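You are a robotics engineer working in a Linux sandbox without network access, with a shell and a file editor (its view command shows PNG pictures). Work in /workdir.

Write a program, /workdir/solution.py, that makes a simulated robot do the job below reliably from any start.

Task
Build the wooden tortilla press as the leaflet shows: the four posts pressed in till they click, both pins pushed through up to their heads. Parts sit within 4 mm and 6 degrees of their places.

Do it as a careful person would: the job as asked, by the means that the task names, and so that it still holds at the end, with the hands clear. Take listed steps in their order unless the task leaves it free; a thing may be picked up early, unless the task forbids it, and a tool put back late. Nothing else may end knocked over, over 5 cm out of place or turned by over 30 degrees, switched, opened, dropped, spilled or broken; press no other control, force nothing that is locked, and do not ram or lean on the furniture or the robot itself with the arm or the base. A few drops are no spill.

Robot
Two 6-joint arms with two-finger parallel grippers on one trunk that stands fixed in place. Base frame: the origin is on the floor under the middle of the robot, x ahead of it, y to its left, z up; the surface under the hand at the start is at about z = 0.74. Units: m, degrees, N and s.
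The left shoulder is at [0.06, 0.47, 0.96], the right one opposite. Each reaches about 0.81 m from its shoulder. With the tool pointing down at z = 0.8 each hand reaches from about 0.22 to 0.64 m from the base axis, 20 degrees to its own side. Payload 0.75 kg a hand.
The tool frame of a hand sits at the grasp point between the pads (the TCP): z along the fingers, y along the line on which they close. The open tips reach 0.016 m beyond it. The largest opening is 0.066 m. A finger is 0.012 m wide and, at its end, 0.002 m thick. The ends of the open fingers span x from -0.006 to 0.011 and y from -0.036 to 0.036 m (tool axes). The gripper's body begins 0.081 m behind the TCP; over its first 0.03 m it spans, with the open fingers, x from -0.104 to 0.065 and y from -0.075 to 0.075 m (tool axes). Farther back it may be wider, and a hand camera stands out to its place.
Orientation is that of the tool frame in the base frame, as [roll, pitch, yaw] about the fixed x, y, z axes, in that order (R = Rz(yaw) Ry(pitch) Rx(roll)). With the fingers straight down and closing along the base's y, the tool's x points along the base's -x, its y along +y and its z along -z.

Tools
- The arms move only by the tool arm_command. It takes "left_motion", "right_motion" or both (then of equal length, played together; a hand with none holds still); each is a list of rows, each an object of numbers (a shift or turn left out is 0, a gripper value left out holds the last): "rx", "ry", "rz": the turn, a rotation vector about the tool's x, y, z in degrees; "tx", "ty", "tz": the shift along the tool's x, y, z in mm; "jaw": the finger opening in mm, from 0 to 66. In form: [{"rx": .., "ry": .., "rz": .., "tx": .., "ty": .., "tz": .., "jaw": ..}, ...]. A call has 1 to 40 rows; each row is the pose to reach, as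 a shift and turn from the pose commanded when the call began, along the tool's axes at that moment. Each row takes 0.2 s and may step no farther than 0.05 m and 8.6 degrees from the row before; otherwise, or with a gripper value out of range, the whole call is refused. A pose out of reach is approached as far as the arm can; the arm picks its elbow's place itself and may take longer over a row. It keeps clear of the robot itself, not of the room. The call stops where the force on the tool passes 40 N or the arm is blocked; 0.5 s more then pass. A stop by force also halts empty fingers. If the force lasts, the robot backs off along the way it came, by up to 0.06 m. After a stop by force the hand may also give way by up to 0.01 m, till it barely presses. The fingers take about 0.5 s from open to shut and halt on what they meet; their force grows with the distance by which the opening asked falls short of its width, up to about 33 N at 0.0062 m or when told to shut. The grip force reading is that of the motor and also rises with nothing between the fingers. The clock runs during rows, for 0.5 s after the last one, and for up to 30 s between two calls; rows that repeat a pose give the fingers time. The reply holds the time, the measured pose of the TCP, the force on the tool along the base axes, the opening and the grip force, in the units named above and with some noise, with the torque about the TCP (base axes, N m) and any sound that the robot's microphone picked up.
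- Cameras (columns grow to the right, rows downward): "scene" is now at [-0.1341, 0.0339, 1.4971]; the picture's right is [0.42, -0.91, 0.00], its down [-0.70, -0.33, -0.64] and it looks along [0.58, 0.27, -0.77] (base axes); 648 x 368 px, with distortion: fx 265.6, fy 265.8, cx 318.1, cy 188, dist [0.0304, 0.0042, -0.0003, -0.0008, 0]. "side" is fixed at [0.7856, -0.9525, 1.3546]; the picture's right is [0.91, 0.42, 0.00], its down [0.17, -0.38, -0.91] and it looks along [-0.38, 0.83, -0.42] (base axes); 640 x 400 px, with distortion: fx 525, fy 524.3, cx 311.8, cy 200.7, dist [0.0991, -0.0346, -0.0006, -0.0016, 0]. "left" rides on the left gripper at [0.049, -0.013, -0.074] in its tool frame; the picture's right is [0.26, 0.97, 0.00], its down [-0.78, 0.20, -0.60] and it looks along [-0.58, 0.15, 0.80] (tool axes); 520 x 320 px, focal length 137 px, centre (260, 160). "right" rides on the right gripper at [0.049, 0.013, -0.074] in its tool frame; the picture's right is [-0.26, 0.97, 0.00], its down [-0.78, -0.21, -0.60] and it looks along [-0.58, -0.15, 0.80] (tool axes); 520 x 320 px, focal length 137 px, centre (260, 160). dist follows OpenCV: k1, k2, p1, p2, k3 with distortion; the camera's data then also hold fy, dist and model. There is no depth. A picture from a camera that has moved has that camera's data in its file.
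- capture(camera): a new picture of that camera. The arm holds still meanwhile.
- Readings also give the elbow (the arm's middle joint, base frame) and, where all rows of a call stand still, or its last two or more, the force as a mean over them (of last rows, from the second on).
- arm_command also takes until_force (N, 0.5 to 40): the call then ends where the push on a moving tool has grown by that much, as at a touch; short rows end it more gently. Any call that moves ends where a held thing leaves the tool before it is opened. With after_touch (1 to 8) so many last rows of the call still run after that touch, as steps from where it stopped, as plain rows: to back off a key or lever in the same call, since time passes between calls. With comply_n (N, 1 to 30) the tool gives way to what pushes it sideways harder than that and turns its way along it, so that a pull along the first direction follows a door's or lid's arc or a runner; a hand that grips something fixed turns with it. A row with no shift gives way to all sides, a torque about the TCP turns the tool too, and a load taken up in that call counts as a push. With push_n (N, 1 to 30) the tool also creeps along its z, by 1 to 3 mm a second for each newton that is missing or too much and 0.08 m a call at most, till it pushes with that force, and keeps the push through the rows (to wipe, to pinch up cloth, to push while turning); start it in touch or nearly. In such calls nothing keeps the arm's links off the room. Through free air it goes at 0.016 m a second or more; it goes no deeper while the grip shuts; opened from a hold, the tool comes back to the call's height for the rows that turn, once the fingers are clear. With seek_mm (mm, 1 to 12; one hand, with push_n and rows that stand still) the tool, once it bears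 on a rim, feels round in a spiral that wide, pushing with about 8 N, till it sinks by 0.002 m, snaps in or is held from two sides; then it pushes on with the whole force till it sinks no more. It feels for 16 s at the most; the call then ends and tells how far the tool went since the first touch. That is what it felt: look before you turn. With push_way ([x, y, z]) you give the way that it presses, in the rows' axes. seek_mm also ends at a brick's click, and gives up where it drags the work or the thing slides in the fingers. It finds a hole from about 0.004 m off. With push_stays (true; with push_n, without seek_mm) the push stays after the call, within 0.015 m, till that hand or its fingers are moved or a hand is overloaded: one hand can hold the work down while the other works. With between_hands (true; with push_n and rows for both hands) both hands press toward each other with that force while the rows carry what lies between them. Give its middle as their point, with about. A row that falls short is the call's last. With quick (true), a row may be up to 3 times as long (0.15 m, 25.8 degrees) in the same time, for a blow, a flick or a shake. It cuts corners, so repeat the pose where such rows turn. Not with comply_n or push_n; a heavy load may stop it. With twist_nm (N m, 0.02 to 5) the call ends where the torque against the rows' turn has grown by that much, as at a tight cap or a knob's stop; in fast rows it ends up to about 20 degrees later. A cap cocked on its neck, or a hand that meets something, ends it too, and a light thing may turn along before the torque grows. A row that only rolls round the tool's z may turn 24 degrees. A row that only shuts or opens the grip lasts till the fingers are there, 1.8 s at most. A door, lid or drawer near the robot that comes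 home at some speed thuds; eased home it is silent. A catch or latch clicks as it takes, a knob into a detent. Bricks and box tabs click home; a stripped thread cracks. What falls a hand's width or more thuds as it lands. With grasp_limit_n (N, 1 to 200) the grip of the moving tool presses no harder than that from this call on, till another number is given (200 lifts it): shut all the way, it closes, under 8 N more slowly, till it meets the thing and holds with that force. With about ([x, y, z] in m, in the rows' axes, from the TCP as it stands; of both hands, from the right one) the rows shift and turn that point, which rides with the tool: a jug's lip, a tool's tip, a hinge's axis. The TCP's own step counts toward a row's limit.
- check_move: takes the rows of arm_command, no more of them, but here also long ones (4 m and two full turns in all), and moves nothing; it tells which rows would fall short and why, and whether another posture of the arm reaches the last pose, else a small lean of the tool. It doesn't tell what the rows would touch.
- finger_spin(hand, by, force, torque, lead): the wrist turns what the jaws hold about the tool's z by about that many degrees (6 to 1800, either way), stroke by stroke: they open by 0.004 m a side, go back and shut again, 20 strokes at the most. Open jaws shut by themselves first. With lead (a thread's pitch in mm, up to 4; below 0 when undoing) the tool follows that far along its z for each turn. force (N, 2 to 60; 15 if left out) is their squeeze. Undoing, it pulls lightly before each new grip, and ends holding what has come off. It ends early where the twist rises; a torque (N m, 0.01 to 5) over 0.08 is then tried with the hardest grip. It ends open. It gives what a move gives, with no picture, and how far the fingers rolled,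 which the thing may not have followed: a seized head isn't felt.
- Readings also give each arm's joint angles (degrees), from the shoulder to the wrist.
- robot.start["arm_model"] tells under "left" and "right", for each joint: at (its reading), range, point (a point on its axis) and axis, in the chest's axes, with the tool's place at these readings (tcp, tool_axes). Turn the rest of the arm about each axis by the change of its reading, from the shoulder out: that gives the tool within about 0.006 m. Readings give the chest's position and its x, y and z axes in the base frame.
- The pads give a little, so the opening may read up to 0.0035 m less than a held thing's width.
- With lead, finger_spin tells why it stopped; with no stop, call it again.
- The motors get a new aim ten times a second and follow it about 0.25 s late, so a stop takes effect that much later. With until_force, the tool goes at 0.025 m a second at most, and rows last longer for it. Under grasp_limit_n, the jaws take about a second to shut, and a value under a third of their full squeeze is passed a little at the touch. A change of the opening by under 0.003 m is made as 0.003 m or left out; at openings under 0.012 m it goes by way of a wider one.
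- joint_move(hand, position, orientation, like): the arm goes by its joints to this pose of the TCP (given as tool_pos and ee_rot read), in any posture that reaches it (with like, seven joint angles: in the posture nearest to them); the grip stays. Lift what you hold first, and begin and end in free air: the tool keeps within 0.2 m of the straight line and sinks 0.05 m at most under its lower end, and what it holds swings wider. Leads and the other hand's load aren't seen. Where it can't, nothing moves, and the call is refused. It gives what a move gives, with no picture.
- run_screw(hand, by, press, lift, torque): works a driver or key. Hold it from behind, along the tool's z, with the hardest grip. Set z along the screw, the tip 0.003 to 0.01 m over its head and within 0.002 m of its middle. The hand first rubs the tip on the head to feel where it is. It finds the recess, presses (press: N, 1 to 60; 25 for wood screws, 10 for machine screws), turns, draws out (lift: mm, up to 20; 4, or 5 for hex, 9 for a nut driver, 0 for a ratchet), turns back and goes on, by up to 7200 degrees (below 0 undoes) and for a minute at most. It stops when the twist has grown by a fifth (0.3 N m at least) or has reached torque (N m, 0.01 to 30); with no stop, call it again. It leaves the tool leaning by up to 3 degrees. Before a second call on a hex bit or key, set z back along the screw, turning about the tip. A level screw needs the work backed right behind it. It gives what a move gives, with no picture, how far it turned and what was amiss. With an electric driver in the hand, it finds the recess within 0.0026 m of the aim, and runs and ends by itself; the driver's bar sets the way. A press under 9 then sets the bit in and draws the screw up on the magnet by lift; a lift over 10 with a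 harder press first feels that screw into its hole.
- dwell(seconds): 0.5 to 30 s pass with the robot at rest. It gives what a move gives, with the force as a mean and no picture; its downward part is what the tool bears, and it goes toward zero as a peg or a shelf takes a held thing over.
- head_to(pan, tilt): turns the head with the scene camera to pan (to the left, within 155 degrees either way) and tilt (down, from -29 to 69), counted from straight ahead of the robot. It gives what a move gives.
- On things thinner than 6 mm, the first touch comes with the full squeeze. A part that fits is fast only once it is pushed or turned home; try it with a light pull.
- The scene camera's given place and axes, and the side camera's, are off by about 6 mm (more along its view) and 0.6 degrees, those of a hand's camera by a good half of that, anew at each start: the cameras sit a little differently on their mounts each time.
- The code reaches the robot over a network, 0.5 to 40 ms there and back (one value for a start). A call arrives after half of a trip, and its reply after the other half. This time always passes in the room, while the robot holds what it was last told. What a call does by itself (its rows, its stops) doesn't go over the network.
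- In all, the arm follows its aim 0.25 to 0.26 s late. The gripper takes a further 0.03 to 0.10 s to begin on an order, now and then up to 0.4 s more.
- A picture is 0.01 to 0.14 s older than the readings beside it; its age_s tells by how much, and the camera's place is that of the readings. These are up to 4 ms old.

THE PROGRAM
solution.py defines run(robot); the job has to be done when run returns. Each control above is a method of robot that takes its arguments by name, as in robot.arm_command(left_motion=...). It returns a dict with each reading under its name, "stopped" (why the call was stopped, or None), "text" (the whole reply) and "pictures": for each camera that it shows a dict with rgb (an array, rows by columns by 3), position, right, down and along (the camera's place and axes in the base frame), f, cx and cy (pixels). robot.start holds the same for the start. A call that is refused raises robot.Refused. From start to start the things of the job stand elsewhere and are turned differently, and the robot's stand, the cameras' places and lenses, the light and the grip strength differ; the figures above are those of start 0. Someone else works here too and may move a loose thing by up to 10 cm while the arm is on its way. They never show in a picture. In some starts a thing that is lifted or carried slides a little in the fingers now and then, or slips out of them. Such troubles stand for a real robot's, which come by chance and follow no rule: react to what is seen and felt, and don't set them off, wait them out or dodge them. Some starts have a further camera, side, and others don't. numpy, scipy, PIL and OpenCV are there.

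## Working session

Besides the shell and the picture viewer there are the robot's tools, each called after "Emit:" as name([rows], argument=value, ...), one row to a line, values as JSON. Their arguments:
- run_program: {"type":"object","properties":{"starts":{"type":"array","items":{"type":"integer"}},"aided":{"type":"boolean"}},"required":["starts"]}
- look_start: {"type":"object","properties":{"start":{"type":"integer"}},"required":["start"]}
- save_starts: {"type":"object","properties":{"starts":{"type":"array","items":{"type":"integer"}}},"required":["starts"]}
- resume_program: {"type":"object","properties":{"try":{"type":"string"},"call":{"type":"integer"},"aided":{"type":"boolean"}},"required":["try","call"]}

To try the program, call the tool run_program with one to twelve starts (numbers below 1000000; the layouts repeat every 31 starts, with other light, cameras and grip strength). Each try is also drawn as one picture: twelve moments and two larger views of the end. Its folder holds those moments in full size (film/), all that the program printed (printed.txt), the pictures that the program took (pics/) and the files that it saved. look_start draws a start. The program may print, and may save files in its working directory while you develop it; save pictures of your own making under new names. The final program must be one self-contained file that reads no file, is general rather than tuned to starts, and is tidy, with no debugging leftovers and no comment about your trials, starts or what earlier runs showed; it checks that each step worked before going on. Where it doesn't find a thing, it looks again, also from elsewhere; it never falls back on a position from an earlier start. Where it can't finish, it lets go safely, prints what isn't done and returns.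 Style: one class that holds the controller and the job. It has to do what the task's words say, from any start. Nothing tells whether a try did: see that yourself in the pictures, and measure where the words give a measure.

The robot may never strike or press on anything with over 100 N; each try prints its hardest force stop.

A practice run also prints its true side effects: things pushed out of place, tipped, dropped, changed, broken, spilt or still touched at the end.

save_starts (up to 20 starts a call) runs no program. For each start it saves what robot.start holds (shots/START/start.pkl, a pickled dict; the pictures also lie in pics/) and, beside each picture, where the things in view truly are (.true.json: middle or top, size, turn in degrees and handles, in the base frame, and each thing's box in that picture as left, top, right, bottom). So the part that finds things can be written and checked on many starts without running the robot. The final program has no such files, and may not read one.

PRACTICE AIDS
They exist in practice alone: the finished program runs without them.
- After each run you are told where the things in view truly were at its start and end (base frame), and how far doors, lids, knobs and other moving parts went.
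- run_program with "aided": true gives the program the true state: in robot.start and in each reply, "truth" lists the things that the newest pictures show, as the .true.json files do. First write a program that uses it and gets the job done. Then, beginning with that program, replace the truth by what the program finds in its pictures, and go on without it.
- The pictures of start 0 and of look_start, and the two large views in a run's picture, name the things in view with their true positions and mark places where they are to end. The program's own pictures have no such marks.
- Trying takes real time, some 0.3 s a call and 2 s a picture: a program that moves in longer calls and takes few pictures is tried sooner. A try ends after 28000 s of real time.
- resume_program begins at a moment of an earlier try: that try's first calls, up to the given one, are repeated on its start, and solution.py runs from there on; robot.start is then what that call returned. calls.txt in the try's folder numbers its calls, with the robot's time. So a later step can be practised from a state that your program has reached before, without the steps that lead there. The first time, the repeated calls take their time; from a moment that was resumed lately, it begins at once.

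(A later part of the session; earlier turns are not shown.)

```bash
cd /workdir && cat src/g_plan.py src/h_hands.py
```

```text
    # ------------------------------------------------------------ planning

    def reach(self, arm, tools):
        """For runs of tool poses, the last axis but two: the strain of the worst pose and the wrist's bend."""
        joints = postures(arm.side, shift(-arm.errors[STAND]) @ tools) - arm.basis @ arm.errors
        cost = strain(joints).max(-2)
        cost[~(np.ptp(joints, axis=-3).max(-1) < 70)] = np.inf
        return cost.min(-1), cost.argmin(-1)

    @staticmethod
    def room(tools, openings, blocks, table=True):
        """The least clearance of the gripper over runs of tool poses, each run with its own opening."""
        if not len(tools):
            return np.zeros(0)
        points = apply(tools, gripper_skin(openings)[:, None])
        gaps = distances(points, blocks, 0.02)
        if table:
            gaps = np.minimum(gaps, 4 * (points[..., 2] - TABLE))
        return (gaps - SKIN_MARGIN).min((1, 2))

    def rate(self, arm, tools, cost, widths, blocks, checked, margins, most=400):
        """Adds to the cost of runs of tool poses what reach and clearance cost, and picks the jaws' margins."""
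        strains, bends = self.reach(arm, tools)
        cost = cost + strains
        index = np.argsort(cost)[:min(np.isfinite(cost).sum(), 4 * most)]
        heights = apply(tools[index], gripper_skin(widths[index])[:, None, ::5])[..., 2].min((1, 2))
        index = index[heights > TABLE][:most]
        total, openings = np.full(len(cost), np.inf), widths.copy()
        for margin in margins:
            wide = np.minimum(widths[index] + 2 * margin, WIDEST)
            gap = self.room(tools[index, checked], wide, blocks)
            trial = cost[index] + np.where(gap > 1.2 * MM, 5 * np.clip(1 - gap / margins[0], 0, 1) ** 2, np.inf)
            better = trial < total[index]
            total[index[better]], openings[index[better]] = trial[better], wide[better]
            index = index[gap < margin - 1.5 * MM]
        return Record(cost=total, bend=bends, opening=openings)

    @staticmethod
    def reluctance(part):
        """What each grip costs for being like those that have been tried on the part."""
        grips = part.shape.grips
        return sum(1.5 * np.exp(-norm((grips - grip)[:, :3] * [1.5, 1.5, 1.5, 60], axis=(1, 2)) ** 2) for grip in part.tried)

    def best_hold(self, part, runs, costs, blocks, checked, most=400):
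        """The best arm and grip, given a run of tool poses for each grip and its other costs for each arm."""
        shape, holds = part.shape, []
        for side, arm in self.arms.items():
            ways = self.rate(arm, runs, costs[side], shape.widths, blocks, checked, (8 * MM, 5 * MM, 3 * MM), most)
            i = ways.cost.argmin()
            holds.append(Record(cost=ways.cost[i], arm=arm, grip=shape.grips[i], width=shape.widths[i],
                                bend=ways.bend[i], opening=ways.opening[i]))
        return min(holds, key=lambda hold: hold.cost)

    def plan_pick(self, part, onward, pose=None, most=400):
        """The best hold for taking the part from where it lies, given what each grip costs further on."""
        pose = self.pose(part) if pose is None else pose
        tools = pose @ part.shape.grips
        runs = np.stack([tools @ shift(0, 0, -0.05), tools @ shift(0, 0, -0.02), tools, shift(0, 0, 0.04) @ tools], 1)
        tilt = angle_between(tools[:, :3, 2], -Z)
        cost = np.where(tilt < 72, (tilt / 50) ** 2 + self.reluctance(part), np.inf)
        return self.best_hold(part, runs, {side: onward[side] + cost for side in self.arms},
                              self.furniture(part) + placed(pose, part.shape.blocks), slice(0, 3), most)

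    def host(self, step):
        return next(thing for thing in self.things if thing.kind == step.host)

    def place_ways(self, arm, step, part, grips, widths):
        """What each grip costs for bringing the part to its place."""
        host = self.pose(self.host(step))
        goal, back = host @ step.entered, host[:3, :3] @ -step.way
        tools = goal @ grips
        runs = np.stack([shift(back * step.hover) @ tools, shift(back * step.hover / 2) @ tools, tools,
                         tools @ shift(0, 0, -0.04)], 1)
        tilt = angle_between(tools[:, :3, 2], -Z)
        lead = apply(inverse(grips), part.shape.lead[None])[:, 0]
        cost = np.where(tilt < 65, (tilt / step.tilt) ** 2 + step.sight * hidden(lead) + 8 * norm(lead, axis=1), np.inf)
        blocks = self.furniture(part) + placed(goal, part.shape.blocks)
        ways = self.rate(arm, runs, cost, widths, blocks, slice(2, 4), (5 * MM,))
        index = np.flatnonzero(np.isfinite(ways.cost))
        ways.cost[index[self.room(runs[index, :2], widths[index], self.furniture(part)) < 2 * MM]] = np.inf
        return ways

    def present_ways(self, arm, step, part):
        """What it costs to place the part as it is held, in each of its like poses."""
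        likes = part.shape.symmetries
        return self.place_ways(arm, step, part, likes @ inverse(part.pose), np.full(len(likes), arm.width))

    def place_costs(self, arm, step, part):
        """For each of the shape's grips, the least cost of placing the part in any of its like poses."""
        shape = part.shape
        cost = self.place_ways(arm, step, part, shape.grips, shape.widths).cost.reshape(len(shape.symmetries), -1)
        return np.tile(cost.min(0), len(cost)) + shape.weakness

    def onward(self, step, part):
        """For each arm, what it costs to go on from each grip to the part's place, with two handovers at most."""
        shape, table = part.shape, handover_table(part.shape)
        cost = {side: self.place_costs(arm, step, part) for side, arm in self.arms.items()}
        for _ in range(2):
            handed = {side: np.tile((table + cost[self.other(arm).side]).min(1), len(shape.symmetries))
                      for side, arm in self.arms.items()}
            cost = {side: np.minimum(cost[side], handed[side] + shape.weakness + 0.5) for side in cost}
        return cost

    def meeting(self, part, giver, given, taken):
        """The best pose in the air for handing the part over between two grips."""
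        taker = self.other(giver)
        wrists = [apply(grip, -HAND * Z[None])[0] - part.shape.centre for grip in (given, taken)]
        across = unit(wrists[0] - wrists[1]) * (1 if giver.side == "left" else -1)
        up = wrists[0] + wrists[1] + 1e-3 * given[:3, 0]
        level = inverse(frame(across, unit(up - across * (up @ across)), part.shape.centre))
        x, y, z, yaw, pitch, roll = np.array(np.meshgrid(
            (0.36, 0.43), (-0.08, 0.0, 0.08), (0.85, 0.89, 0.95), (-45, -20, 0, 20, 45), (-75, -50, -25, 0, 25, 50),
            (-20, 0, 20))).reshape(6, -1)
        poses = shift(np.c_[x, y, z]) @ turn(Z, yaw) @ turn(Y, pitch) @ turn(X, roll) @ level
        runs = [(poses @ grip)[:, None] @ shift(np.outer([0, -0.06], Z)) for grip in (given, taken)]
        (cost, bends), (more, more_bends) = self.reach(giver, runs[0]), self.reach(taker, runs[1])
        cost = cost + more + 12 * (z - 0.85) + (yaw / 60) ** 2 + (roll / 40) ** 2
        index = np.argsort(cost)[:min(np.isfinite(cost).sum(), 150)]
        blocks = self.furniture(part)
        points = np.hstack([apply(run[index, k], gripper_skin(0.05)[::2]) for run in runs for k in (0, 1)]
                           + [apply(poses[index], part.shape.skin)])
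        index = index[np.minimum(distances(points, blocks), points[..., 2] - TABLE - 0.02).min(1, initial=1) > 0.02]
        if len(index):
            return Record(pose=poses[index[0]], cost=cost[index[0]], bends=(bends[index[0]], more_bends[index[0]]))
        return None

    def plan_handover(self, arm, part, onward):
        """The best grip for the other hand and where the hands meet for it."""
        shape, grip = part.shape, inverse(part.pose)
        handover_table(shape)
        cost = handovers(shape, grip, arm.width) + onward[self.other(arm).side]
        best = Record(cost=np.inf)
        for i in np.argsort(cost)[:12]:
            meeting = self.meeting(part, arm, grip, shape.grips[i]) if cost[i] < best.cost else None
            if meeting and cost[i] + meeting.cost / 2 < best.cost:
                best = Record(cost=cost[i] + meeting.cost / 2, grip=shape.grips[i], width=shape.widths[i],
                              meeting=meeting)
        return best

    # ------------------------------------------------------------ taking and handing over

    def grip_pose(self, part, hold, back=0.0):
        return self.pose(part) @ hold.grip @ shift(0, 0, -back)

    def watch(self, arm, *things):
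        """Looks with the hand's camera; the things have to show there, or else they are in doubt."""
        self.look(arm.side, *things)
        self.doubt_about([thing for thing in things if not thing.seen])

    def check(self, arm, *things):
        """Like watch, for things that may be hidden."""
        self.look(arm.side, *things)
        self.doubt_about([thing for thing in things if thing.absent])

    @staticmethod
    def doubt_about(things):
        for thing in things:
            thing.sure = thing.done
        if things:
            raise Setback(" and ".join(thing.kind for thing in things) + " not where expected")

    def close_on(self, arm, part, hold):
        """Shuts the fingers on the part, which then lies square and midway between them."""
        self.set_jaw(arm, 0)
        if not -5 * MM < arm.opening - hold.width < 2.5 * MM:
            part.sure = is_held(part)
            raise Setback(f"the grip on the {part.kind} is {arm.opening / MM:.0f} mm wide")
        miss = to_twist(inverse(hold.grip) @ self.relative(arm, part)[0]) * [1, 0, 1, 0, 1, 0]
        arm.held, arm.width, arm.mishaps = part, hold.width, 0
        self.put(part, arm, inverse(hold.grip @ from_twist(miss)), np.zeros((6, 6)))
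        self.loosen(part, self.freedom(part, 1.5, 2.5))

    def let_go(self, arm, parent):
        """Leaves the held part where it is and draws the hand back."""
        part, arm.held = arm.held, None
        self.attach(part, parent)
        self.loosen(part, spread(1, 2))
        self.relax(arm)
        self.set_jaw(arm, arm.width + 0.01)
        self.glide(arm, self.pose(arm) @ shift(0, 0, -0.04), 0.3)

    def take(self, part, hold):
        arm = hold.arm
        self.stand_by(self.other(arm))
        part.tried.append(hold.grip)
        self.travel(arm, self.grip_pose(part, hold, 0.05), hold.bend, hold.opening)
        self.watch(arm, part)
        self.settle(arm, self.grip_pose(part, hold, 0.025), 3 * MM)
        self.watch(arm, part)
        run = np.array([[self.grip_pose(part, hold, back) for back in (0, 0.02)]])
        gap = self.room(run, np.array([hold.opening]), self.furniture())[0]
        if gap < 0.3 * MM:
            raise Setback(f"no room to grip the {part.kind}")
        self.settle(arm, self.grip_pose(part, hold, 0.02), np.clip(gap / 3, 0.8 * MM, 1.5 * MM))
        self.glide(arm, self.grip_pose(part, hold, 0.003), 0.25)
        self.settle(arm, self.grip_pose(part, hold), 1.5 * MM, tries=2)
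        self.close_on(arm, part, hold)

    def pick(self, part, hold):
        self.take(part, hold)
        self.glide(hold.arm, shift(0, 0, 0.04) @ self.pose(hold.arm), 0.3)
        self.check(hold.arm, part)

    def hand_over(self, giver, part, hold):
        taker, meeting = self.other(giver), hold.meeting
        self.stand_by(taker)
        self.travel(giver, meeting.pose @ inverse(part.pose), meeting.bends[0])
        self.check(giver, part)
        self.travel(taker, self.grip_pose(part, hold, 0.06), meeting.bends[1], hold.width + 0.016)
        self.check(taker, part)
        self.settle(taker, self.grip_pose(part, hold, 0.03), 2 * MM)
        self.look(taker.side, part)
        self.glide(taker, self.grip_pose(part, hold, 0.003), 0.25)
        self.settle(taker, self.grip_pose(part, hold), 1.2 * MM, tries=3)
        self.close_on(taker, part, hold)
        giver.held = None
        self.set_jaw(giver, giver.width + 0.016)
        self.glide(giver, self.pose(giver) @ shift(0, 0, -0.06), 0.4)
        self.look(giver.side, part)
        self.look(taker.side, part)

    def set_down(self, arm):
        """Lays the held part on a free spot of the table, flat if the grip lets it."""
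        part, shape = arm.held, arm.held.shape
        turns = np.vstack([shape.lies[:2, None] @ shape.symmetries]).reshape(-1, 4, 4) @ inverse(part.pose)
        turns = np.vstack([turns[np.argsort(turns[:, 2, 2])[:1]], turn(X, 180)[None]])
        turns[:, :3, 3] -= apply(turns @ part.pose, shape.model.middle[None])[:, 0]
        own = np.vstack([apply(part.pose, shape.model.corners), gripper_skin(arm.width + 0.01)])
        turns[:, 2, 3] += TABLE + (1.5 if part.sure else 6) * MM - apply(turns, own)[..., 2].min(1)
        x, y, yaw, way = np.array(np.meshgrid(np.arange(0.3, 0.61, 0.04), np.arange(-0.3, 0.61, 0.04),
                                              np.arange(0, 360, 45), (0, 1))).reshape(4, -1)
        tools = shift(np.c_[x, y, 0 * x]) @ turn(Z, yaw) @ turns[way.astype(int)]
        gaps = distances(apply(tools @ part.pose, shape.skin[::3]), self.furniture(part), 0.05).min(1)
        cost = 2 * way + angle_between(tools[:, :3, 2], -Z) / 30 + 80 * (0.05 - gaps) + 4 * np.abs(y - 0.2)
        runs = np.stack([shift(0, 0, 0.05) @ tools, tools, tools @ shift(0, 0, -0.04)], 1)
        ways = self.rate(arm, runs, np.where(gaps > 0.006, cost, np.inf), np.full(len(runs), arm.width),
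                         self.furniture(part), slice(0, 3), (5 * MM,))
        i = ways.cost.argmin()
        if not np.isfinite(ways.cost[i]):
            raise Setback(f"no room to lay the {part.kind} down")
        self.stand_by(self.other(arm))
        self.travel(arm, runs[i, 0], ways.bend[i])
        self.glide(arm, tools[i], 0.2)
        part.sure = False
        self.let_go(arm, None)

    def pick_up(self, step):
        """Picks the handiest part for the step, or first drags it to where it is handled better."""
        parts = [thing for thing in self.things if thing.kind == step.kind and thing.parent is None]
        onward = self.onward(step, parts[0])
        hold, part = min(((self.plan_pick(part, onward), part) for part in parts), key=lambda each: each[0].cost)
        route = None
        for each in parts if step.kind != "plate" else ():
            route = self.plan_drag(each, onward, route.cost if route else min(hold.cost, 30) - each.drags) or route
        if route:
            self.drag(route)
        elif np.isfinite(hold.cost):
            self.pick(part, hold)
        else:
            part.sure = False
            raise Setback(f"no way to handle the {part.kind}")

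    def fetch(self, step):
        """Gets a part for the step into a hand that can place it. Gives that arm."""
        for _ in range(8):
            arm = next((arm for arm in self.arms.values() if arm.held), None)
            if not arm:
                self.survey()
                self.pick_up(step)
                continue
            part = arm.held
            if part.kind != step.kind:
                self.set_down(arm)
                continue
            direct = self.present_ways(arm, step, part).cost.min()
            hold = self.plan_handover(arm, part, self.onward(step, part)) if direct > 5 else Record(cost=np.inf)
            if hold.cost + 1.5 < direct:
                self.hand_over(arm, part, hold)
            elif np.isfinite(direct):
                self.stand_by(self.other(arm))
                return arm
            else:
                self.set_down(arm)
        raise Setback(f"the {step.name} is hard to get hold of")

    def stand_by(self, arm):
        """Takes an idle hand to its own side."""
        if self.pose(arm)[1, 3] * np.sign(SHOULDERS[arm.side][1]) < 0.4:
            self.travel_to(arm, STANDING_BY)
```

```bash
cd /workdir && cat src/hh_drag.py src/i_fit.py src/j_job.py
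```

```text
    # ------------------------------------------------------------ dragging

    def hooks(self, part):
        """Tool poses that set a corner of the shut fingertips into the hole of a post that lies flat."""
        pose = self.pose(part)
        if part.shape.hole is None or abs(pose[2, 1]) < 0.9:
            return np.zeros((0, 4, 4)), np.zeros(0)
        yaw, roll, pitch = np.array(np.meshgrid(np.arange(0, 360, 20), (-20, 0, 20), (-50, -38, -26, 26, 38, 50))).reshape(3, -1)
        turns = turn(Z, yaw) @ turn(X, roll) @ turn(Y, pitch) @ turn(X, 180)
        mouth = apply(pose, part.shape.hole * Z[None])[0] + (POST_HALF - 1.5) * MM * Z
        corners = TIP - 5 * MM * np.outer(np.sign(turns[:, 2, 0]), X)
        return shift(mouth) @ turns @ shift(-corners), (roll / 25) ** 2 + ((np.abs(pitch) - 38) / 20) ** 2

    def clutches(self, part):
        """Tool poses that take the part between the open fingers, however askew."""
        shape, pose = part.shape, self.pose(part)
        index = np.flatnonzero((angle_between((pose @ shape.grips)[:, :3, 2], -Z) < 60) & (shape.widths < 0.04))
        index = index[np.argsort(shape.weakness[index])][::len(index) // 300 + 1]
        yaw, roll = np.array(np.meshgrid((-30, -15, 0, 15, 30), (-24, -12, 0, 12, 24))).reshape(2, -1)
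        skews = shift(TIP - 5 * MM * Z) @ turn(Z, yaw) @ turn(X, roll) @ shift(5 * MM * Z - TIP)
        cost = 1 + shape.weakness[index, None] + (yaw / 22) ** 2 + (roll / 15) ** 2
        return ((pose @ shape.grips[index])[:, None] @ skews).reshape(-1, 4, 4), cost.ravel()

    def drag_holds(self, part):
        """For each arm, the best hooks and clutches that it can take where the part lies."""
        holds = []
        for (tools, cost), opening, blocks in ((self.hooks(part), 0.0, self.furniture(part)),
                                               (self.clutches(part), WIDEST, self.furniture())):
            for arm in self.arms.values() if len(tools) else ():
                runs, widths = tools[:, None] @ shift(np.outer([0, -0.02, -0.04], Z)), np.full(len(tools), opening - 0.008)
                ways = self.rate(arm, runs, cost, widths, blocks, slice(0, 3), (4 * MM,))
                index = np.argsort(ways.cost)[:min(np.isfinite(ways.cost).sum(), 120)]
                if len(index):
                    holds.append(Record(arm=arm, tools=tools[index], cost=ways.cost[index], opening=opening))
        return holds

    def best_drag_hold(self, part, holds, stride):
        best, blocks = Record(cost=np.inf), self.furniture(part)
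        for hold in holds:
            runs = shift(np.outer(np.linspace(0, 1, 5), stride)) @ hold.tools[:, None]
            runs = np.hstack([runs, runs[:, -1:] @ shift(0, 0, -0.04)])
            ways = self.rate(hold.arm, runs, hold.cost, np.full(len(runs), hold.opening - 0.008), blocks, slice(1, 6),
                             (4 * MM,), 40)
            i = ways.cost.argmin()
            if ways.cost[i] < best.cost:
                best = Record(cost=ways.cost[i], arm=hold.arm, tool=hold.tools[i], opening=hold.opening, bend=ways.bend[i])
        return best

    def drag_routes(self, part):
        """Where one or two straight drags take the part: the cost, the first drag and both together."""
        cell, size = 5 * MM, 64
        points, top = apply(self.pose(part), part.shape.skin), self.middle(part)
        light = [thing for thing in self.known() if thing.parent is None and 0 < thing.shape.mass < 0.034]
        grid = np.stack(np.meshgrid(*[np.arange(-size, size + 1) * cell] * 2, [0], indexing="ij"), -1)[:, :, 0]
        hard, soft = (distances(points + grid[:, :, None], self.furniture(part, *without), 0.012).min(2)
                      for without in (light, ()))
        far = np.min([norm((grid + top - shoulder)[..., :2], axis=2) for shoulder in SHOULDERS.values()], 0)
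        toll = 8 + 30 * (1 - hard / 0.012) + 120 * (soft < min(0, soft[size, size]) - MM) + 600 * np.maximum(far - 0.68, 0)
        toll[(hard < min(hard[size, size], 3 * MM) - MM) | (far > 0.735) | (grid[..., 0] < min(0.25 - top[0], 0))] = np.inf
        toll[[0, -1]] = toll[:, [0, -1]] = np.inf
        strides = turn(Z, np.arange(0, 360, 7.5))[:, None, :3, 0] * cell * np.arange(1, 41)[:, None]

        def onward(starts, rays):
            cells = np.clip(np.rint((starts[:, None, None] + rays) / cell).astype(int) + size, 0, 2 * size)
            return (np.cumsum(toll[cells[..., 0], cells[..., 1]], 2) * cell)[:, :, 3::4].reshape(len(starts), -1)

        firsts, cost = strides[:, 3::4].reshape(-1, 3), onward(np.zeros((1, 3)), strides)[0]
        firsts, cost = firsts[np.isfinite(cost)], cost[np.isfinite(cost)]
        if not len(cost):
            return []
        seconds = np.vstack([np.zeros(3), strides[::2, 3::4].reshape(-1, 3)])
        cost = cost[:, None] + np.c_[np.zeros(len(cost)), onward(firsts, strides[::2]) + 1]
        i, j = np.unravel_index(np.argsort(cost, axis=None)[:np.isfinite(cost).sum()], cost.shape)
        ends = firsts[i] + seconds[j]
        kept = np.sort(np.unique(np.rint(ends / 0.025), axis=0, return_index=True)[1])
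        return [Record(part=part, cost=cost[i[k], j[k]], first=firsts[i[k]], whole=ends[k]) for k in kept]

    def plan_drag(self, part, onward, limit):
        """The drag after which the part is handled best, if both together cost less than the limit."""
        least, best, tried = min(cost.min() for cost in onward.values()) + DRAG_COST + 1, None, {}
        holds = self.drag_holds(part) if least < limit else []
        for route in self.drag_routes(part)[:200] if holds else ():
            if route.cost + least > limit:
                break
            key = tuple(route.first)
            route.hold = tried[key] = tried.get(key) or self.best_drag_hold(part, holds, route.first)
            route.cost += route.hold.cost / 3
            if route.cost + least < limit:
                route.cost += DRAG_COST + self.plan_pick(part, onward, shift(route.whole) @ self.pose(part), 120).cost
                best, limit = (route, route.cost) if route.cost < limit else (best, limit)
        return best

    def drag(self, route):
        """Slides the part over the table, by its hole or between the fingers."""
        part, hold = route.part, route.hold
        part.drags += 1
        arm, way, force = hold.arm, unit(route.first), 0 if hold.opening else 3.5
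        hold.grip = inverse(self.pose(part)) @ hold.tool
        self.stand_by(self.other(arm))
        self.travel(arm, self.grip_pose(part, hold, 0.04), hold.bend, WIDEST)
        self.watch(arm, part)
        self.glide(arm, self.grip_pose(part, hold, 0.02), jaw=hold.opening)
        self.settle(arm, self.grip_pose(part, hold, 0.012), 1.2 * MM)
        self.glide(arm, self.grip_pose(part, hold), 0.2)
        start, part.sure = self.pose(arm), False
        try:
            self.glide(arm, start, 0.3, jaw=0, push=-force * Z)
            for friction in (0.3, 0.6):
                self.glide(arm, shift(route.first) @ start, 0.2, push=force * (friction * way - Z))
                if (self.pose(arm) - start)[:3, 3] @ way > norm(route.first) - 8 * MM:
                    break
        finally:
            part.pose = shift((self.pose(arm) - start)[:3, 3] * [1, 1, 0]) @ part.pose
            self.loosen(part, self.freedom(part, 5, 15))
        self.relax(arm)
        self.set_jaw(arm, hold.opening)
        self.glide(arm, self.pose(arm) @ shift(0, 0, -0.04), 0.3)

    # ------------------------------------------------------------ fitting

    def target(self, job, back, aside=np.zeros(3)):
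        """The tool's pose at which the held part is so far back from its place, and so far aside."""
        step = job.step
        return (self.pose(self.host(step)) @ shift(aside - step.way * back) @ step.place @ job.like
                @ inverse(job.part.pose))

    def offset(self, step, part):
        """Where the part's lead is from its place, in the host's axes."""
        lead = part.shape.lead[None]
        return (apply(self.relative(part, self.host(step))[0], lead) - apply(step.place, lead))[0]

    def likeness(self, step, part):
        """Which of its like poses in its place the part is nearest to, and by how many degrees it is off."""
        likes = part.shape.symmetries
        misses = inverse(step.place @ likes) @ self.relative(part, self.host(step))[0]
        angles = np.degrees(Rotation.from_matrix(misses[:, :3, :3]).magnitude())
        return likes[angles.argmin()], angles.min()

    def remaining(self, job):
        return -self.offset(job.step, job.part) @ job.step.way

    def align(self, job, back, tolerance, aside=np.zeros(3)):
        lead = apply(job.part.pose, job.part.shape.lead[None])[0]
        self.settle(job.arm, self.target(job, back, aside), tolerance, lead)

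    def advance(self, job, back, force=0.0, aside=np.zeros(3), straight=True):
        """Moves the held part on its way in touch, with a push on top."""
        push = self.pose(self.host(job.step))[:3, :3] @ job.step.way * force
        path = self.line(job.arm, self.target(job, back, aside))
        self.follow(job.arm, path if straight else path[-1:], 0.2 if straight else 0.4, push=push)

    def observe(self, job):
        for arm in job.watchers:
            self.check(arm, self.host(job.step), job.part)

    def new_job(self, arm, step, like):
        return Record(arm=arm, step=step, part=arm.held, like=like, watchers=[arm], clicks=self.clicks)

    def approach(self, arm, step):
        """Carries the part before its place. The plate hides the base, so it first stops beside it. A pin lies edge-on
        to its own hand's camera, so the other hand comes to watch."""
        part, other = arm.held, self.other(arm)
        ways = self.present_ways(arm, step, part)
        job, bend = self.new_job(arm, step, part.shape.symmetries[ways.cost.argmin()]), ways.bend[ways.cost.argmin()]
        if step.kind == "plate":
            stops = np.array([self.target(job, step.hover, Y * side) for side in (-0.11, 0.11)])
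            costs = self.reach(arm, stops[:, None])[0] + 10 * norm(stops[:, :3, 3] - self.middle(part), axis=1)
            if np.isfinite(costs.min()):
                self.travel(arm, stops[costs.argmin()], bend)
                self.observe(job)
        self.travel(arm, self.target(job, step.short + step.hover), bend)
        self.observe(job)
        if step.kind == "plate":
            self.align(job, 0.06, 2 * MM)
        if step.kind == "pin":
            picture = self.inspect(other, self.middle(part), 0.11, part, gap=0.035)
            if picture:
                job.watchers.append(other)
                self.study(picture, (self.base, part))
        return job

    def enter(self, job):
        """Feeds the part's lead past the rim. Where it lands on the rim it is drawn back, and tried a little aside."""
        step = job.step
        rim, across = step.short + step.rim, np.cross(step.way, X)
        for u, v in ((0, 0), (0, 0), (0, 0), (0, 1), (0, -1), (1, 0), (-1, 0)):
            aside = (u * X + v * across) * step.probe
            self.align(job, rim + 8 * MM, 2.5 * MM, aside)
            self.observe(job)
            self.align(job, rim + 4 * MM, 1.1 * MM, aside)
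            self.advance(job, rim - 6 * MM, 0, aside)
            if rim - 4 * MM < self.remaining(job) < rim - 1 * MM or step.kind == "pin":
                self.advance(job, rim - 9 * MM, 1, aside)
            if self.remaining(job) < rim - 3.5 * MM:
                for arm in job.watchers:
                    self.look(arm.side, self.host(step), job.part)
                if self.remaining(job) < rim - 3 * MM:
                    return
            self.advance(job, rim + 8 * MM, 0, aside)
        raise Setback(f"the {step.name} does not go in")

    def press(self, job, forces):
        """Pushes the part down, harder and harder, till a post clicks or another part is home."""
        clicks = job.step.kind.endswith("post")
        for n, force in enumerate(forces):
            if self.clicks > job.clicks or (not clicks and self.remaining(job) < 1 * MM):
                return
            if force > 10 and self.remaining(job) > 5 * MM:
                self.look(job.arm.side, self.host(job.step), job.part)
                if self.remaining(job) > job.step.rim - 3 * MM:
                    raise Setback(f"the {job.step.name} stands on the rim")
            self.advance(job, 0, force, straight=n == 0)

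    def lower(self, job):
        """Sets down a part that lies loose in its place, without any push."""
        for _ in range(3):
            self.align(job, 3 * MM, 0.9 * MM)
            self.observe(job)
            if norm(self.offset(job.step, job.part)[:2]) < 1 * MM:
                break
        self.advance(job, -1.5 * MM)

    def slide(self, job, back):
        """Pushes a pin on in short strokes, wiggling it where it catches; the base would slide away before it."""
        wiggles = [np.zeros(3), np.zeros(3), Z, -Z, X, -X, 2 * Z, -2 * Z]
        while wiggles and (before := self.remaining(job)) > back + 1 * MM:
            self.advance(job, max(before - 12 * MM, back - 1 * MM), 1.5 * (len(wiggles) < 8), wiggles[0] * 1.5 * MM)
            self.loosen(self.base, self.freedom(self.base, 2, 1, (0.01, 0.01)))
            for arm in job.watchers:
                self.look(arm.side, self.base, job.part)
            if before - self.remaining(job) < min(3 * MM, (before - back) / 2):
                del wiggles[0]

    def regrip(self, step, part):
        """Takes a part that is in its host but not home, by a grip that can go all the way."""
        shape, like = part.shape, self.likeness(step, part)[0]
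        tools, ends = self.pose(part) @ shape.grips, self.pose(self.host(step)) @ step.place @ like @ shape.grips
        runs = np.stack([tools @ shift(0, 0, -0.05), tools, ends, ends @ shift(0, 0, -0.04)], 1)
        cost = shape.weakness + (angle_between(tools[:, :3, 2], -Z) / step.tilt) ** 2 + self.reluctance(part)
        hold = self.best_hold(part, runs, {side: np.where(shape.widths > 0.01, cost, np.inf) for side in self.arms},
                              self.furniture(), slice(0, 4))
        if not np.isfinite(hold.cost):
            raise Setback(f"no hand gets at the {step.name}")
        self.take(part, hold)
        return self.new_job(hold.arm, step, like)

    def appraise(self, step, part):
        """Looks at a released part: it is done, or has to be gripped again, or counts as loose again."""
        picture = self.close_up(apply(self.pose(part), (part.shape.lead + part.shape.centre)[None] / 2)[0], 0.11, part)
        if picture:
            self.loosen(self.base, self.freedom(self.base, 0.5, 0.3, (0.01, 0.01)))
            self.study(picture, (self.host(step), part))
        offset, askew = self.offset(step, part), self.likeness(step, part)[1]
        aside = norm(np.cross(offset, step.way))
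        if not part.seen or aside > 0.015 or askew > 15:
            self.attach(part, None)
            part.step, part.sure = None, False
            raise Setback(f"the {step.name} has not stayed in its place")
        if step.kind == "pin":
            part.done = -offset @ step.way < 1.8 * MM
        elif not step.kind.endswith("post"):
            part.done = aside < step.tolerance and abs(offset @ step.way) < 2.5 * MM and askew < 3.5
        part.sure = True

    def carry_out(self, step):
        """Brings the step's part into its host, or from there home."""
        part = next((thing for thing in self.things if thing.step is step), None)
        for arm in self.arms.values():
            if part and arm.held:
                self.set_down(arm)
        if part and not part.sure:
            return self.appraise(step, part)
        job = self.job = self.regrip(step, part) if part else self.approach(self.fetch(step), step)
        if not part:
            self.enter(job)
        if step.kind == "pin":
            self.slide(job, 0 if part else step.short)
        elif step.kind in ("plate", "lever"):
            self.lower(job)
        else:
            self.press(job, (3, 6, 12) if step.kind == "block" else (3, 9, 14, 19, 24, 29, 33))
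        self.release(job)
        return None if job.part.done else self.appraise(step, job.part)

    def release(self, job):
        """Leaves the part in its host. A post that has clicked is in its very place."""
        self.job, job.part.step, job.part.sure = None, job.step, False
        self.let_go(job.arm, self.host(job.step))
        if job.step.kind.endswith("post") and self.clicks > job.clicks:
            self.put(job.part, self.base, job.step.place, spread(0.2, 0.2))
            job.part.done = job.part.sure = True
            self.look(job.arm.side, self.base, job.part)

    # ------------------------------------------------------------ the job

    def wake(self):
        for side, arm in self.arms.items():
            self.calibrate_mount(dict(self.robot.start["pictures"][side], camera=self.cameras[side]), arm)
            self.swing(arm, PARKED)
        self.note(self.robot.head_to(pan=14, tilt=50))
        self.take_stock()

    def withdraw(self, arm):
        """Takes a hand out of whatever it is in: an empty one backwards, a full one upwards."""
        self.relax(arm)
        if not arm.held:
            self.set_jaw(arm, arm.opening + 0.012)
        if self.path_room(arm, [arm.joints, arm.joints], arm.opening)[0][0] < 0.03:
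            try:
                self.glide(arm, shift(0, 0, 0.05) @ self.pose(arm) if arm.held else self.pose(arm) @ shift(0, 0, -0.05), 0.3)
            except Setback:
                self.follow(arm, [self.raised(arm, arm.joints, 0.05)], 0.3)
        if arm.stopped:
            self.swing(arm, arm.joints + arm.lag)

    def recover(self):
        """After a setback: frees both hands and lays down a part that sits badly in the fingers."""
        job, self.job = self.job, None
        for arm in self.arms.values():
            if arm.held and arm.stopped:
                self.set_jaw(arm, 0)
        if job and job.arm.held:
            if job.part.step or self.clicks > job.clicks or self.remaining(job) < job.step.short + job.step.rim - 5 * MM:
                self.release(job)
            else:
                self.advance(job, job.step.short + job.step.hover)
        for arm in sorted(self.arms.values(), key=lambda arm: bool(arm.held)):
            self.withdraw(arm)
        for arm in self.arms.values():
            if arm.held:
                arm.mishaps += 1
                if arm.mishaps > 1 or not arm.held.sure:
                    self.set_down(arm)
        if any(not thing.sure or thing.missed > 2 for thing in self.things if thing.kind in FIXTURES):
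            self.take_stock()
        if not self.base.sure:
            self.locate(self.base)

    def left_to_do(self):
        return [step for step in STEPS if not any(thing.step is step and thing.done for thing in self.things)]

    def attempt(self, step, troubled):
        """One go at a step. Gives the setback, if there is one."""
        try:
            if any(arm.aim is None for arm in self.arms.values()):
                self.wake()
            if troubled:
                self.recover()
            for arm in self.arms.values():
                if not arm.calibrated:
                    self.calibrate(arm)
            self.carry_out(step)
        except Setback as setback:
            return setback
        return None

    def finish(self):
        """Leaves nothing in the hands and takes them clear."""
        for arm in self.arms.values():
            for _ in range(3):
                try:
                    self.withdraw(arm)
                    if arm.held:
                        self.set_down(arm)
                    self.park(arm)
                    break
                except Setback:
                    continue

    def build(self):
        goes, setback = dict.fromkeys((step.name for step in STEPS), 0), None
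        while (steps := self.left_to_do()) and goes[steps[0].name] < PATIENCE:
            goes[steps[0].name] += 1
            setback = self.attempt(steps[0], setback)
        self.finish()
        if steps:
            print("Not done:", ", ".join(step.name for step in steps) + ".", f"Last setback: {setback}." * bool(setback))
        else:
            print("The tortilla press is built.")


def run(robot):
    PressBuilder(robot).build()
```

```bash
cd /workdir && cat dev/log.py dev/truth.py dev/view.py dev/load.py dev/e3.py; cat mk py
```

```text
import pickle,time,traceback,copy
np.set_printoptions(suppress=True,precision=1,linewidth=220)
class Logged:
    def __init__(s,robot):
        s.r=robot;s.start=robot.start;s.Refused=robot.Refused;s.n=0;s.t=robot.start.get('time',0);s.f=open('log.txt','w');s.calls=[];s.truth=[];s.last=robot.start
    def say(s,*a): print('%3d %5.0f'%(s.n,s.t),*a,file=s.f,flush=True)
    def __getattr__(s,name):
        def call(**kw):
            r=getattr(s.r,name)(**kw);s.n+=1;s.t=r.get('time',s.t)
            s.truth=r.get('truth') or s.truth
            if name!='capture': s.last=r
            s.calls.append((s.n,name,kw,{k:v for k,v in r.items() if k!='pictures'}))
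            snd=[l for l in r['text'].split('\n') if any(w in l.lower() for w in('sound','heard','click','thud','note','seek','felt'))]
            if r.get('stopped') or snd: s.say('   !!',name,r.get('stopped'),snd)
            return r
        return call
def trace(cls,*names):
    for n in names:
        def wrap(f,n=n):
            def g(self,*a,**k):
                self.robot.say(n,*[getattr(x,'side',None) or getattr(x,'name',None) or getattr(x,'kind',None) or '' for x in a])
                try: return f(self,*a,**k)
                except Setback as e: self.robot.say('   SETBACK in',n,':',e);raise
            return g
        setattr(cls,n,wrap(getattr(cls,n)))
def state(b):
    return dict(cov=b.covariance.astype(np.float32),arms={k:dict(errors=a.errors.copy(),joints=a.joints.copy(),basis=a.basis.copy(),opening=a.opening,aim=a.aim,lag=a.lag.copy(),play=a.play.copy(),way=a.way.copy(),width=getattr(a,'width',0),held=[i for i,t in enumerate(b.things) if t is a.held]) for k,a in b.arms.items()},
      cams={k:(c.pose.copy(),c.states,c.parent.pose.copy() if k not in b.arms else None) for k,c in b.cameras.items()},
      things=[dict({k:copy.copy(v) for k,v in vars(t).items() if k not in('shape','parent','alts')},parent=getattr(t.parent,'side',None) or getattr(t.parent,'kind',None)) for t in b.things])
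def restore(b,S):
    b.covariance=S['cov'].astype(float);b.things=[Record(**t,shape=SHAPES[t['kind']]) for t in copy.deepcopy(S['things'])]
    b.base=([t for t in b.things if t.kind=='base']+[None])[0]
    for t in b.things: t.parent=b.arms.get(t.parent) or ([x for x in b.things if x.kind==t.parent]+[None])[0]
    for k,a in S['arms'].items():
        vars(b.arms[k]).update(copy.deepcopy(a));b.arms[k].held=b.things[a['held'][0]] if a['held'] else None
    for k,(p,st,pp) in S['cams'].items():
        if k=='side': continue
        b.cameras[k].pose=p.copy();b.cameras[k].states=st
        if pp is not None: b.cameras[k].parent.pose=pp
    b.bodies=list(b.cameras.values())+b.things
class Dev(PressBuilder):
    def __init__(s,robot):
        s.snaps={};s.dets={};PressBuilder.__init__(s,Logged(robot));s.say=s.robot.say;s.res=[]
    def study(s,picture,focus=()):
        s.snaps[s.robot.n]=(state(s),[i for i,t in enumerate(s.things) if any(t is f for f in focus)],[k for k,c in s.cameras.items() if c is picture['camera']][0])
        s.res=[];r=PressBuilder.study(s,picture,focus);s.say('  look',s.snaps[s.robot.n][2],' '.join(s.res));return r
    def sight(s,picture,thing,in_focus,guess=None):
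        r=PressBuilder.sight(s,picture,thing,in_focus,guess)
        if in_focus or (r and r.count>40 and not thing.seen): s.res.append('%s%s:%s'%('*' if in_focus else '',thing.kind.replace(' ','_'),'%.2f/%d'%(r.share,r.count)+('(%.1fmm %.1fd)'%(norm(r.twist[:3])*1e3,np.degrees(norm(r.twist[3:]))) if in_focus else '') if r else 'none'))
        return r
    def settle(s,arm,tool,tolerance=1.0*MM,point=TIP,tries=4):
        n=s.robot.n;r=PressBuilder.settle(s,arm,tool,tolerance,point,tries);m=inverse(tool)@s.pose(arm)
        s.say('  settle',s.robot.n-n,'calls miss',(apply(m,point[None])-point)[0]*1e3,np.degrees(to_twist(m)[3:]));return r
    def close_on(s,arm,part,hold):
        s.say('  close: miss',to_twist(inverse(hold.grip)@s.relative(arm,part)[0])*[1e3,1e3,1e3,57,57,57],'grip at',hold.grip[:3,3]*1e3,'z',hold.grip[:3,2].round(1),'w',hold.width)
        PressBuilder.close_on(s,arm,part,hold);s.say('  closed',arm.opening*1e3,s.robot.last[arm.side+'_grip_force'])
    def off(s,arm,part,goal,tag=''):
        m=inverse(goal)@s.pose(part);L=part.shape.lead[None]
        s.say('  ',tag,'lead off',goal[:3,:3].T@s.pose(s.base)[:3,:3]@np.zeros(3)+(apply(m,L)-L)[0]*1e3,'rot',np.degrees(to_twist(m)[3:]),'F',arm.force,'aim-read',arm.aim-arm.joints-arm.lag,'w %.1f'%(arm.opening*1e3))
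    def dump(s):
        pickle.dump(dict(calls=s.robot.calls,snaps=s.snaps,end=state(s)),open('log.pkl','wb'))
def resumed(robot):
    """a Dev at the capture call named in tmp/resume.txt, or None"""
    if 'arm_model' in robot.start and robot.start.get('time',1)==0: return None
    run,n=open('/workdir/tmp/resume.txt').read().split();n=int(n);L=pickle.load(open(f'/workdir/runs/{run}/log.pkl','rb'));S,foc,cam=L['snaps'][n]
    st=pickle.load(open('/workdir/shots/%d/start.pkl'%(int(run.split('start')[1].split('_')[0])%31),'rb'));st['pictures']={k:0 for k in S['cams']}
    real=robot.start;b=Dev(Record(start=st,Refused=robot.Refused));b.robot.r=robot;restore(b,S);b.robot.n=n
    b.robot.calls=[c for c in L['calls'] if c[0]<=n];b.robot.last=[c[3] for c in b.robot.calls if c[1]!='capture'][-1];b.robot.truth=real.get('truth',[])
    for a in b.arms.values(): a.force=np.zeros(3)
    b.say('resumed',run,n,list(real));return b

NAMES={'press base':'base','top plate':'plate','pressure block':'block','press lever':'lever','steel pin':'pin','short post':'short post','tall post':'tall post','slotted board':'board','pin rest':'rest','leaflet':'leaflet'}
def truth_poses(t):
    k=NAMES[t['name']];m=SHAPES[k].model;out=[]
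    tl=t['tilt'] if k!='pin' else 0
    for ax,sg in (((X,1),(X,-1),(Y,1),(Y,-1)) if tl>3 else ((X,0),)):
        R=turn(Z,t['yaw'])@turn(ax,sg*tl)
        mid=m.middle if k!='leaflet' else np.array([0,0,.133])
        out.append(shift(np.array(t['centre'])-R[:3,:3]@mid)@R)
    return k,out
def level_cov(pose,mid,mm,deg):
    A=adjoint(inverse(pose)@shift(apply(pose,mid[None])[0]));return A@spread(mm,deg)@A.T
def init_truth(b,truth,pics):
    uniq={}
    for t in truth: uniq[(t['name'],tuple(t['centre']))]=t
    for t in uniq.values():
        if t['name'] not in NAMES: continue
        k,P=truth_poses(t)
        if k!='block' or t['tilt']==90: P=[p for p in P if abs(apply(p,SHAPES[k].model.corners)[:,2].min()-t['foot_top_z'][0])<.004] or P
        th=[x for x in b.things if x.kind==k and not x.found][0];th.found=True;th.alts=P;th.done=False
        b.put(th,None,P[0],level_cov(P[0],SHAPES[k].model.middle,(2,2,.4),(.3,.3,1.5) if k in('base','board','plate','leaflet') else (1.5,1.5,2)))
    for n,p in pics.items():
        if n!='scene': continue
        p=dict(p,camera=b.cameras[n]);p['camera'].parent.pose=stated_pose(p)
        for th in b.known():
            if len(th.alts)>1:
                sc=[]
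                for a in th.alts:
                    th.pose=a;r=fit(p,b.pose(p['camera']),b.scene(th),0,b.doubt(th,p['camera']));sc.append(r.share*min(r.count,30) if r else 0)
                th.sc=getattr(th,'sc',0)+np.array(sc);th.pose=th.alts[int(np.argmax(th.sc))]
                b.put(th,None,th.pose,level_cov(th.pose,th.shape.model.middle,(2,2,.4),(1.5,1.5,2)))
def truth_error(b,th,truth,pose=None):
    """(mm, deg) from the nearest true thing of its kind, symmetry allowed"""
    P=b.pose(th) if pose is None else pose;best=(999,999);mid=th.shape.model.middle[None] if th.kind!='leaflet' else np.array([[0,0,.133]])
    for t in truth:
        if NAMES.get(t['name'])!=th.kind: continue
        d=norm(apply(P,mid)[0]-t['centre'])*1e3
        a=min(np.degrees(norm(to_twist(inverse(Q@S)@P)[3:])) for Q in truth_poses(t)[1] for S in (th.shape.symmetries if th.kind!='rest' else turn(Z,np.array([0,180]))))
        if d+a<sum(best): best=(d,a)
    return best
import sys,os
from dev.load import *
from PIL import Image
exec(open('/workdir/dev/log.py').read().split('class Logged')[0]+'def state'+open('/workdir/dev/log.py').read().split('def state')[1].split('class Dev')[0])
from dev.mont import mont
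_c={}
def runlog(run):
    if run not in _c: _c[run]=pickle.load(open(f'/workdir/runs/{run}/log.pkl','rb'))
    return _c[run]
def loadpic(run,n,cam):
    caps=[c[0] for c in runlog(run)['calls'] if c[1]=='capture' and c[2]['camera']==cam];fs=sorted(glob.glob(f'/workdir/runs/{run}/pics/*_{cam}.png'),key=lambda f:int(os.path.basename(f).split('_')[0]))
    f=fs[len(fs)-len(caps):][caps.index(n)][:-4] if n else fs[0][:-4];j=json.load(open(f+'.json'));p=dict(j);p['rgb']=np.array(Image.open(f+'.png').convert('RGB'));return p
def at(run,n):
    L=runlog(run);S,foc,cam=L['snaps'][n];s=int(run.split('start')[1])%31
    st=pickle.load(open(f'/workdir/shots/{s}/start.pkl','rb'));st['pictures']={k:0 for k in S['cams']}
    b=PressBuilder(Record(start=st));restore(b,S);p=loadpic(run,n,cam);p['camera']=b.cameras[cam];return b,p,[b.things[i] for i in foc]
def overlay(b,p,things=None,f=3,crop=None,pad=25):
    im=cv2.resize(p['rgb'][...,::-1],None,fx=f,fy=f,interpolation=cv2.INTER_CUBIC);px=[]
    for t in things or b.known():
        e=outline(p,b.pose(p['camera']),b.scene(t),0)
        if len(e.pixels)<2: continue
        d,s=match(p,e,1.5);px+=list(e.pixels)
        for u,dd,ss in zip(e.pixels,d,s):
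            col=(255,0,0) if ss<.035 else (0,255,0) if abs(dd)<.8 else (255,0,255)
            cv2.circle(im,tuple(np.round(((u+.5)*f-.5)*8).astype(int)),8,col,-1,cv2.LINE_AA,3)
    if crop:
        m=(np.min(px,0)+np.max(px,0))/2 if px else np.array([260,100]);x0=int(np.clip(m[0]-crop[0]/2,0,im.shape[1]/f-crop[0])*f);y0=int(np.clip(m[1]-crop[1]/2,0,im.shape[0]/f-crop[1])*f)
        im=im[y0:y0+crop[1]*f,x0:x0+crop[0]*f]
    return im
if __name__=='__main__':
    # run:n[:kind] ...
    ims=[];f=int(os.environ.get('F',3));W=os.environ.get('W','170,130');crop=tuple(map(int,W.split(','))) if W!='0' else None
    for a in sys.argv[1:]:
        run,n,*k=a.split(':');b,p,foc=at(run,int(n));b.study(p,foc)
        th=[t for t in b.known() if t.kind.replace(' ','_') in k] if k and k!=['all'] else None if k else foc
        if k and len(k)==2 and k[1].isdigit(): th=[th[int(k[1])]]
        ims.append(overlay(b,p,th,f,crop))
    mont(ims,int(os.environ.get('N',3)),labels=sys.argv[1:])
import glob,pickle,json,time
exec(''.join(open(f).read() for f in sorted(glob.glob('/workdir/src/*.py')))+open('/workdir/dev/truth.py').read())
np.set_printoptions(suppress=True,precision=2,linewidth=200)
def shot(s):
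    st=pickle.load(open(f'/workdir/shots/{s}/start.pkl','rb'))
    tr=[x for f in glob.glob(f'/workdir/shots/{s}/pics/*.true.json') for x in json.load(open(f))['things']]
    b=PressBuilder(Record(start=st));init_truth(b,tr,st['pictures']);return b,st,tr

trace(PressBuilder,'pick','hand_over','approach','stand_by','enter','drive','push_pin_home','let_go','fit_part')
def _adv(s,job,back,force=0.0,aside=np.zeros(3),straight=True):
    r=PressBuilder.advance(s,job,back,force,aside,straight);a=job.arm
    s.say('  adv to %.0f F%.0f: off'%(back*1e3,force),s.offset(job.step,job.part)*1e3,'rot',np.degrees(to_twist(inverse(job.step.place@job.like)@s.relative(job.part,s.host(job.step))[0])[3:]),'F',s.pose(s.base)[:3,:3].T@a.force,'w %.1f'%(a.opening*1e3));return r
Dev.advance=_adv
_sight=Dev.sight
def _s(s,picture,thing,in_focus,guess=None):
    if thing.kind=='pin' and thing.parent is picture['camera'].parent:
        thing.seen=True;T={NAMES.get(t['name'],''):t for t in sorted(s.robot.truth,key=lambda t:-norm(np.array(t['centre'])-s.pose(thing)[:3,3]))}
        if 'base' in T and 'pin' in T:
            B=truth_poses(T['base'])[1][0];s.say('   true pin',apply(inverse(B),np.array([T['pin']['centre']]))*1e3,T['pin']['yaw']-T['base']['yaw'],T['pin']['tilt'],T['pin']['foot_top_z'],'est',apply(s.relative(thing,s.base)[0],np.array([[0,.031,0]]))*1e3,'base',T['base']['centre'],T['base']['yaw'])
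        return None
    return _sight(s,picture,thing,in_focus,guess)
Dev.sight=_s
def boot(b):
    st=b.robot.start
    init_truth(b,st['truth'],st['pictures'])
    for side,arm in b.arms.items():
        b.calibrate_mount(dict(st['pictures'][side],camera=b.cameras[side]),arm)
        b.swing(arm,np.array([-10 if side=='left' else 10,-5,85,0,90,0.]))
    b.look('scene')
    for side,arm in b.arms.items():
        s=1 if side=='left' else -1
        for p,roll in(((.38,.25*s+.1*(s<0),.75),0),((.5,.1*s,.75),60*s),((.45,.45*s+.25*(s<0),.75),-60*s)):
            b.inspect(arm,np.array(p),.18,roll);b.look(side)
        b.say('cal',arm.errors[:12],arm.errors[18:]*1e3)
        b.stand_by(arm)
def retruth(b,part):
    for a in b.arms.values():
        if a.held and a.opening<a.width-.005: a.held.parent=None;a.held=None;b.say('LOST')
        try: b.glide(a,shift(0,0,.05)@b.pose(a))
        except Setback: pass
    if part.parent is not None: return
    for a in b.arms.values():
        if not a.held: b.park(a)
    pic=b.photograph('scene');b.study(pic);c=lambda t:apply(b.pose(t),t.shape.model.middle[None])[0]
    ts=[t for t in b.robot.truth if NAMES.get(t['name'])==part.kind and all(norm(c(o)-t['centre'])>.01 for o in b.things if o is not part)]
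    if ts:
        def sc(P):
            b.put(part,None,P,spread(2,2));r=fit(pic,b.pose(pic['camera']),b.scene(part),0,b.doubt(part,pic['camera']),4);return r.share*min(r.count,30) if r else 0
        Ps=truth_poses(ts[0])[1];Ps=[p for p in Ps if abs(apply(p,part.shape.model.corners)[:,2].min()-ts[0]['foot_top_z'][0])<.004] or Ps
        part.flip=getattr(part,'flip',-1)+1
        b.put(part,None,sorted(Ps,key=lambda P:-sc(P))[part.flip%len(Ps)],spread(2,2))
def report(b):
    b.look('scene')
    B=[t for t in b.robot.truth if t['name']=='press base']
    if not B: return
    B=truth_poses(B[0])[1][0]
    b.say('TRUE base',B[:2,3]*1e3,np.degrees(np.arctan2(B[1,0],B[0,0])).round(),[(NAMES[t['name']],(apply(inverse(B),np.array([t['centre']]))[0]*1e3).round().tolist(),t['tilt']) for t in b.robot.truth if t['name'] in NAMES and norm(np.array(t['centre'])-B[:3,3])<.16 and t['foot_top_z'][1]>.775])
def run(robot):
    b=resumed(robot)
    try:
        if not b: b=Dev(robot);boot(b)
        for step in STEPS[sum(t.done for t in b.things):]:
            for attempt in range(1):
                pl,part=min([(b.plan(step,p),p) for p in b.things if p.kind==step.kind and not p.done],key=lambda x:(x[1].parent is None,x[0][0] if x[0] else 99))
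                try: b.fit_part(step,part);break
                except Setback as e: b.say('SETBACK',e);retruth(b,part)
            else: break
            b.say('DONE',step.name,b.offset(step,part)*1e3);report(b);b.dump()
    except Exception: b.say(traceback.format_exc())
    b.dump()
#!/bin/bash
# ./mk [dev files...] : builds solution.py
cd /workdir; cat $(ls src/*.py | LC_ALL=C sort) "$@" > solution.py
#!/bin/bash
OMP_NUM_THREADS=1 OPENBLAS_NUM_THREADS=1 PYTHONPATH=$PYTHONPATH:/workdir exec python3 "$@"
```

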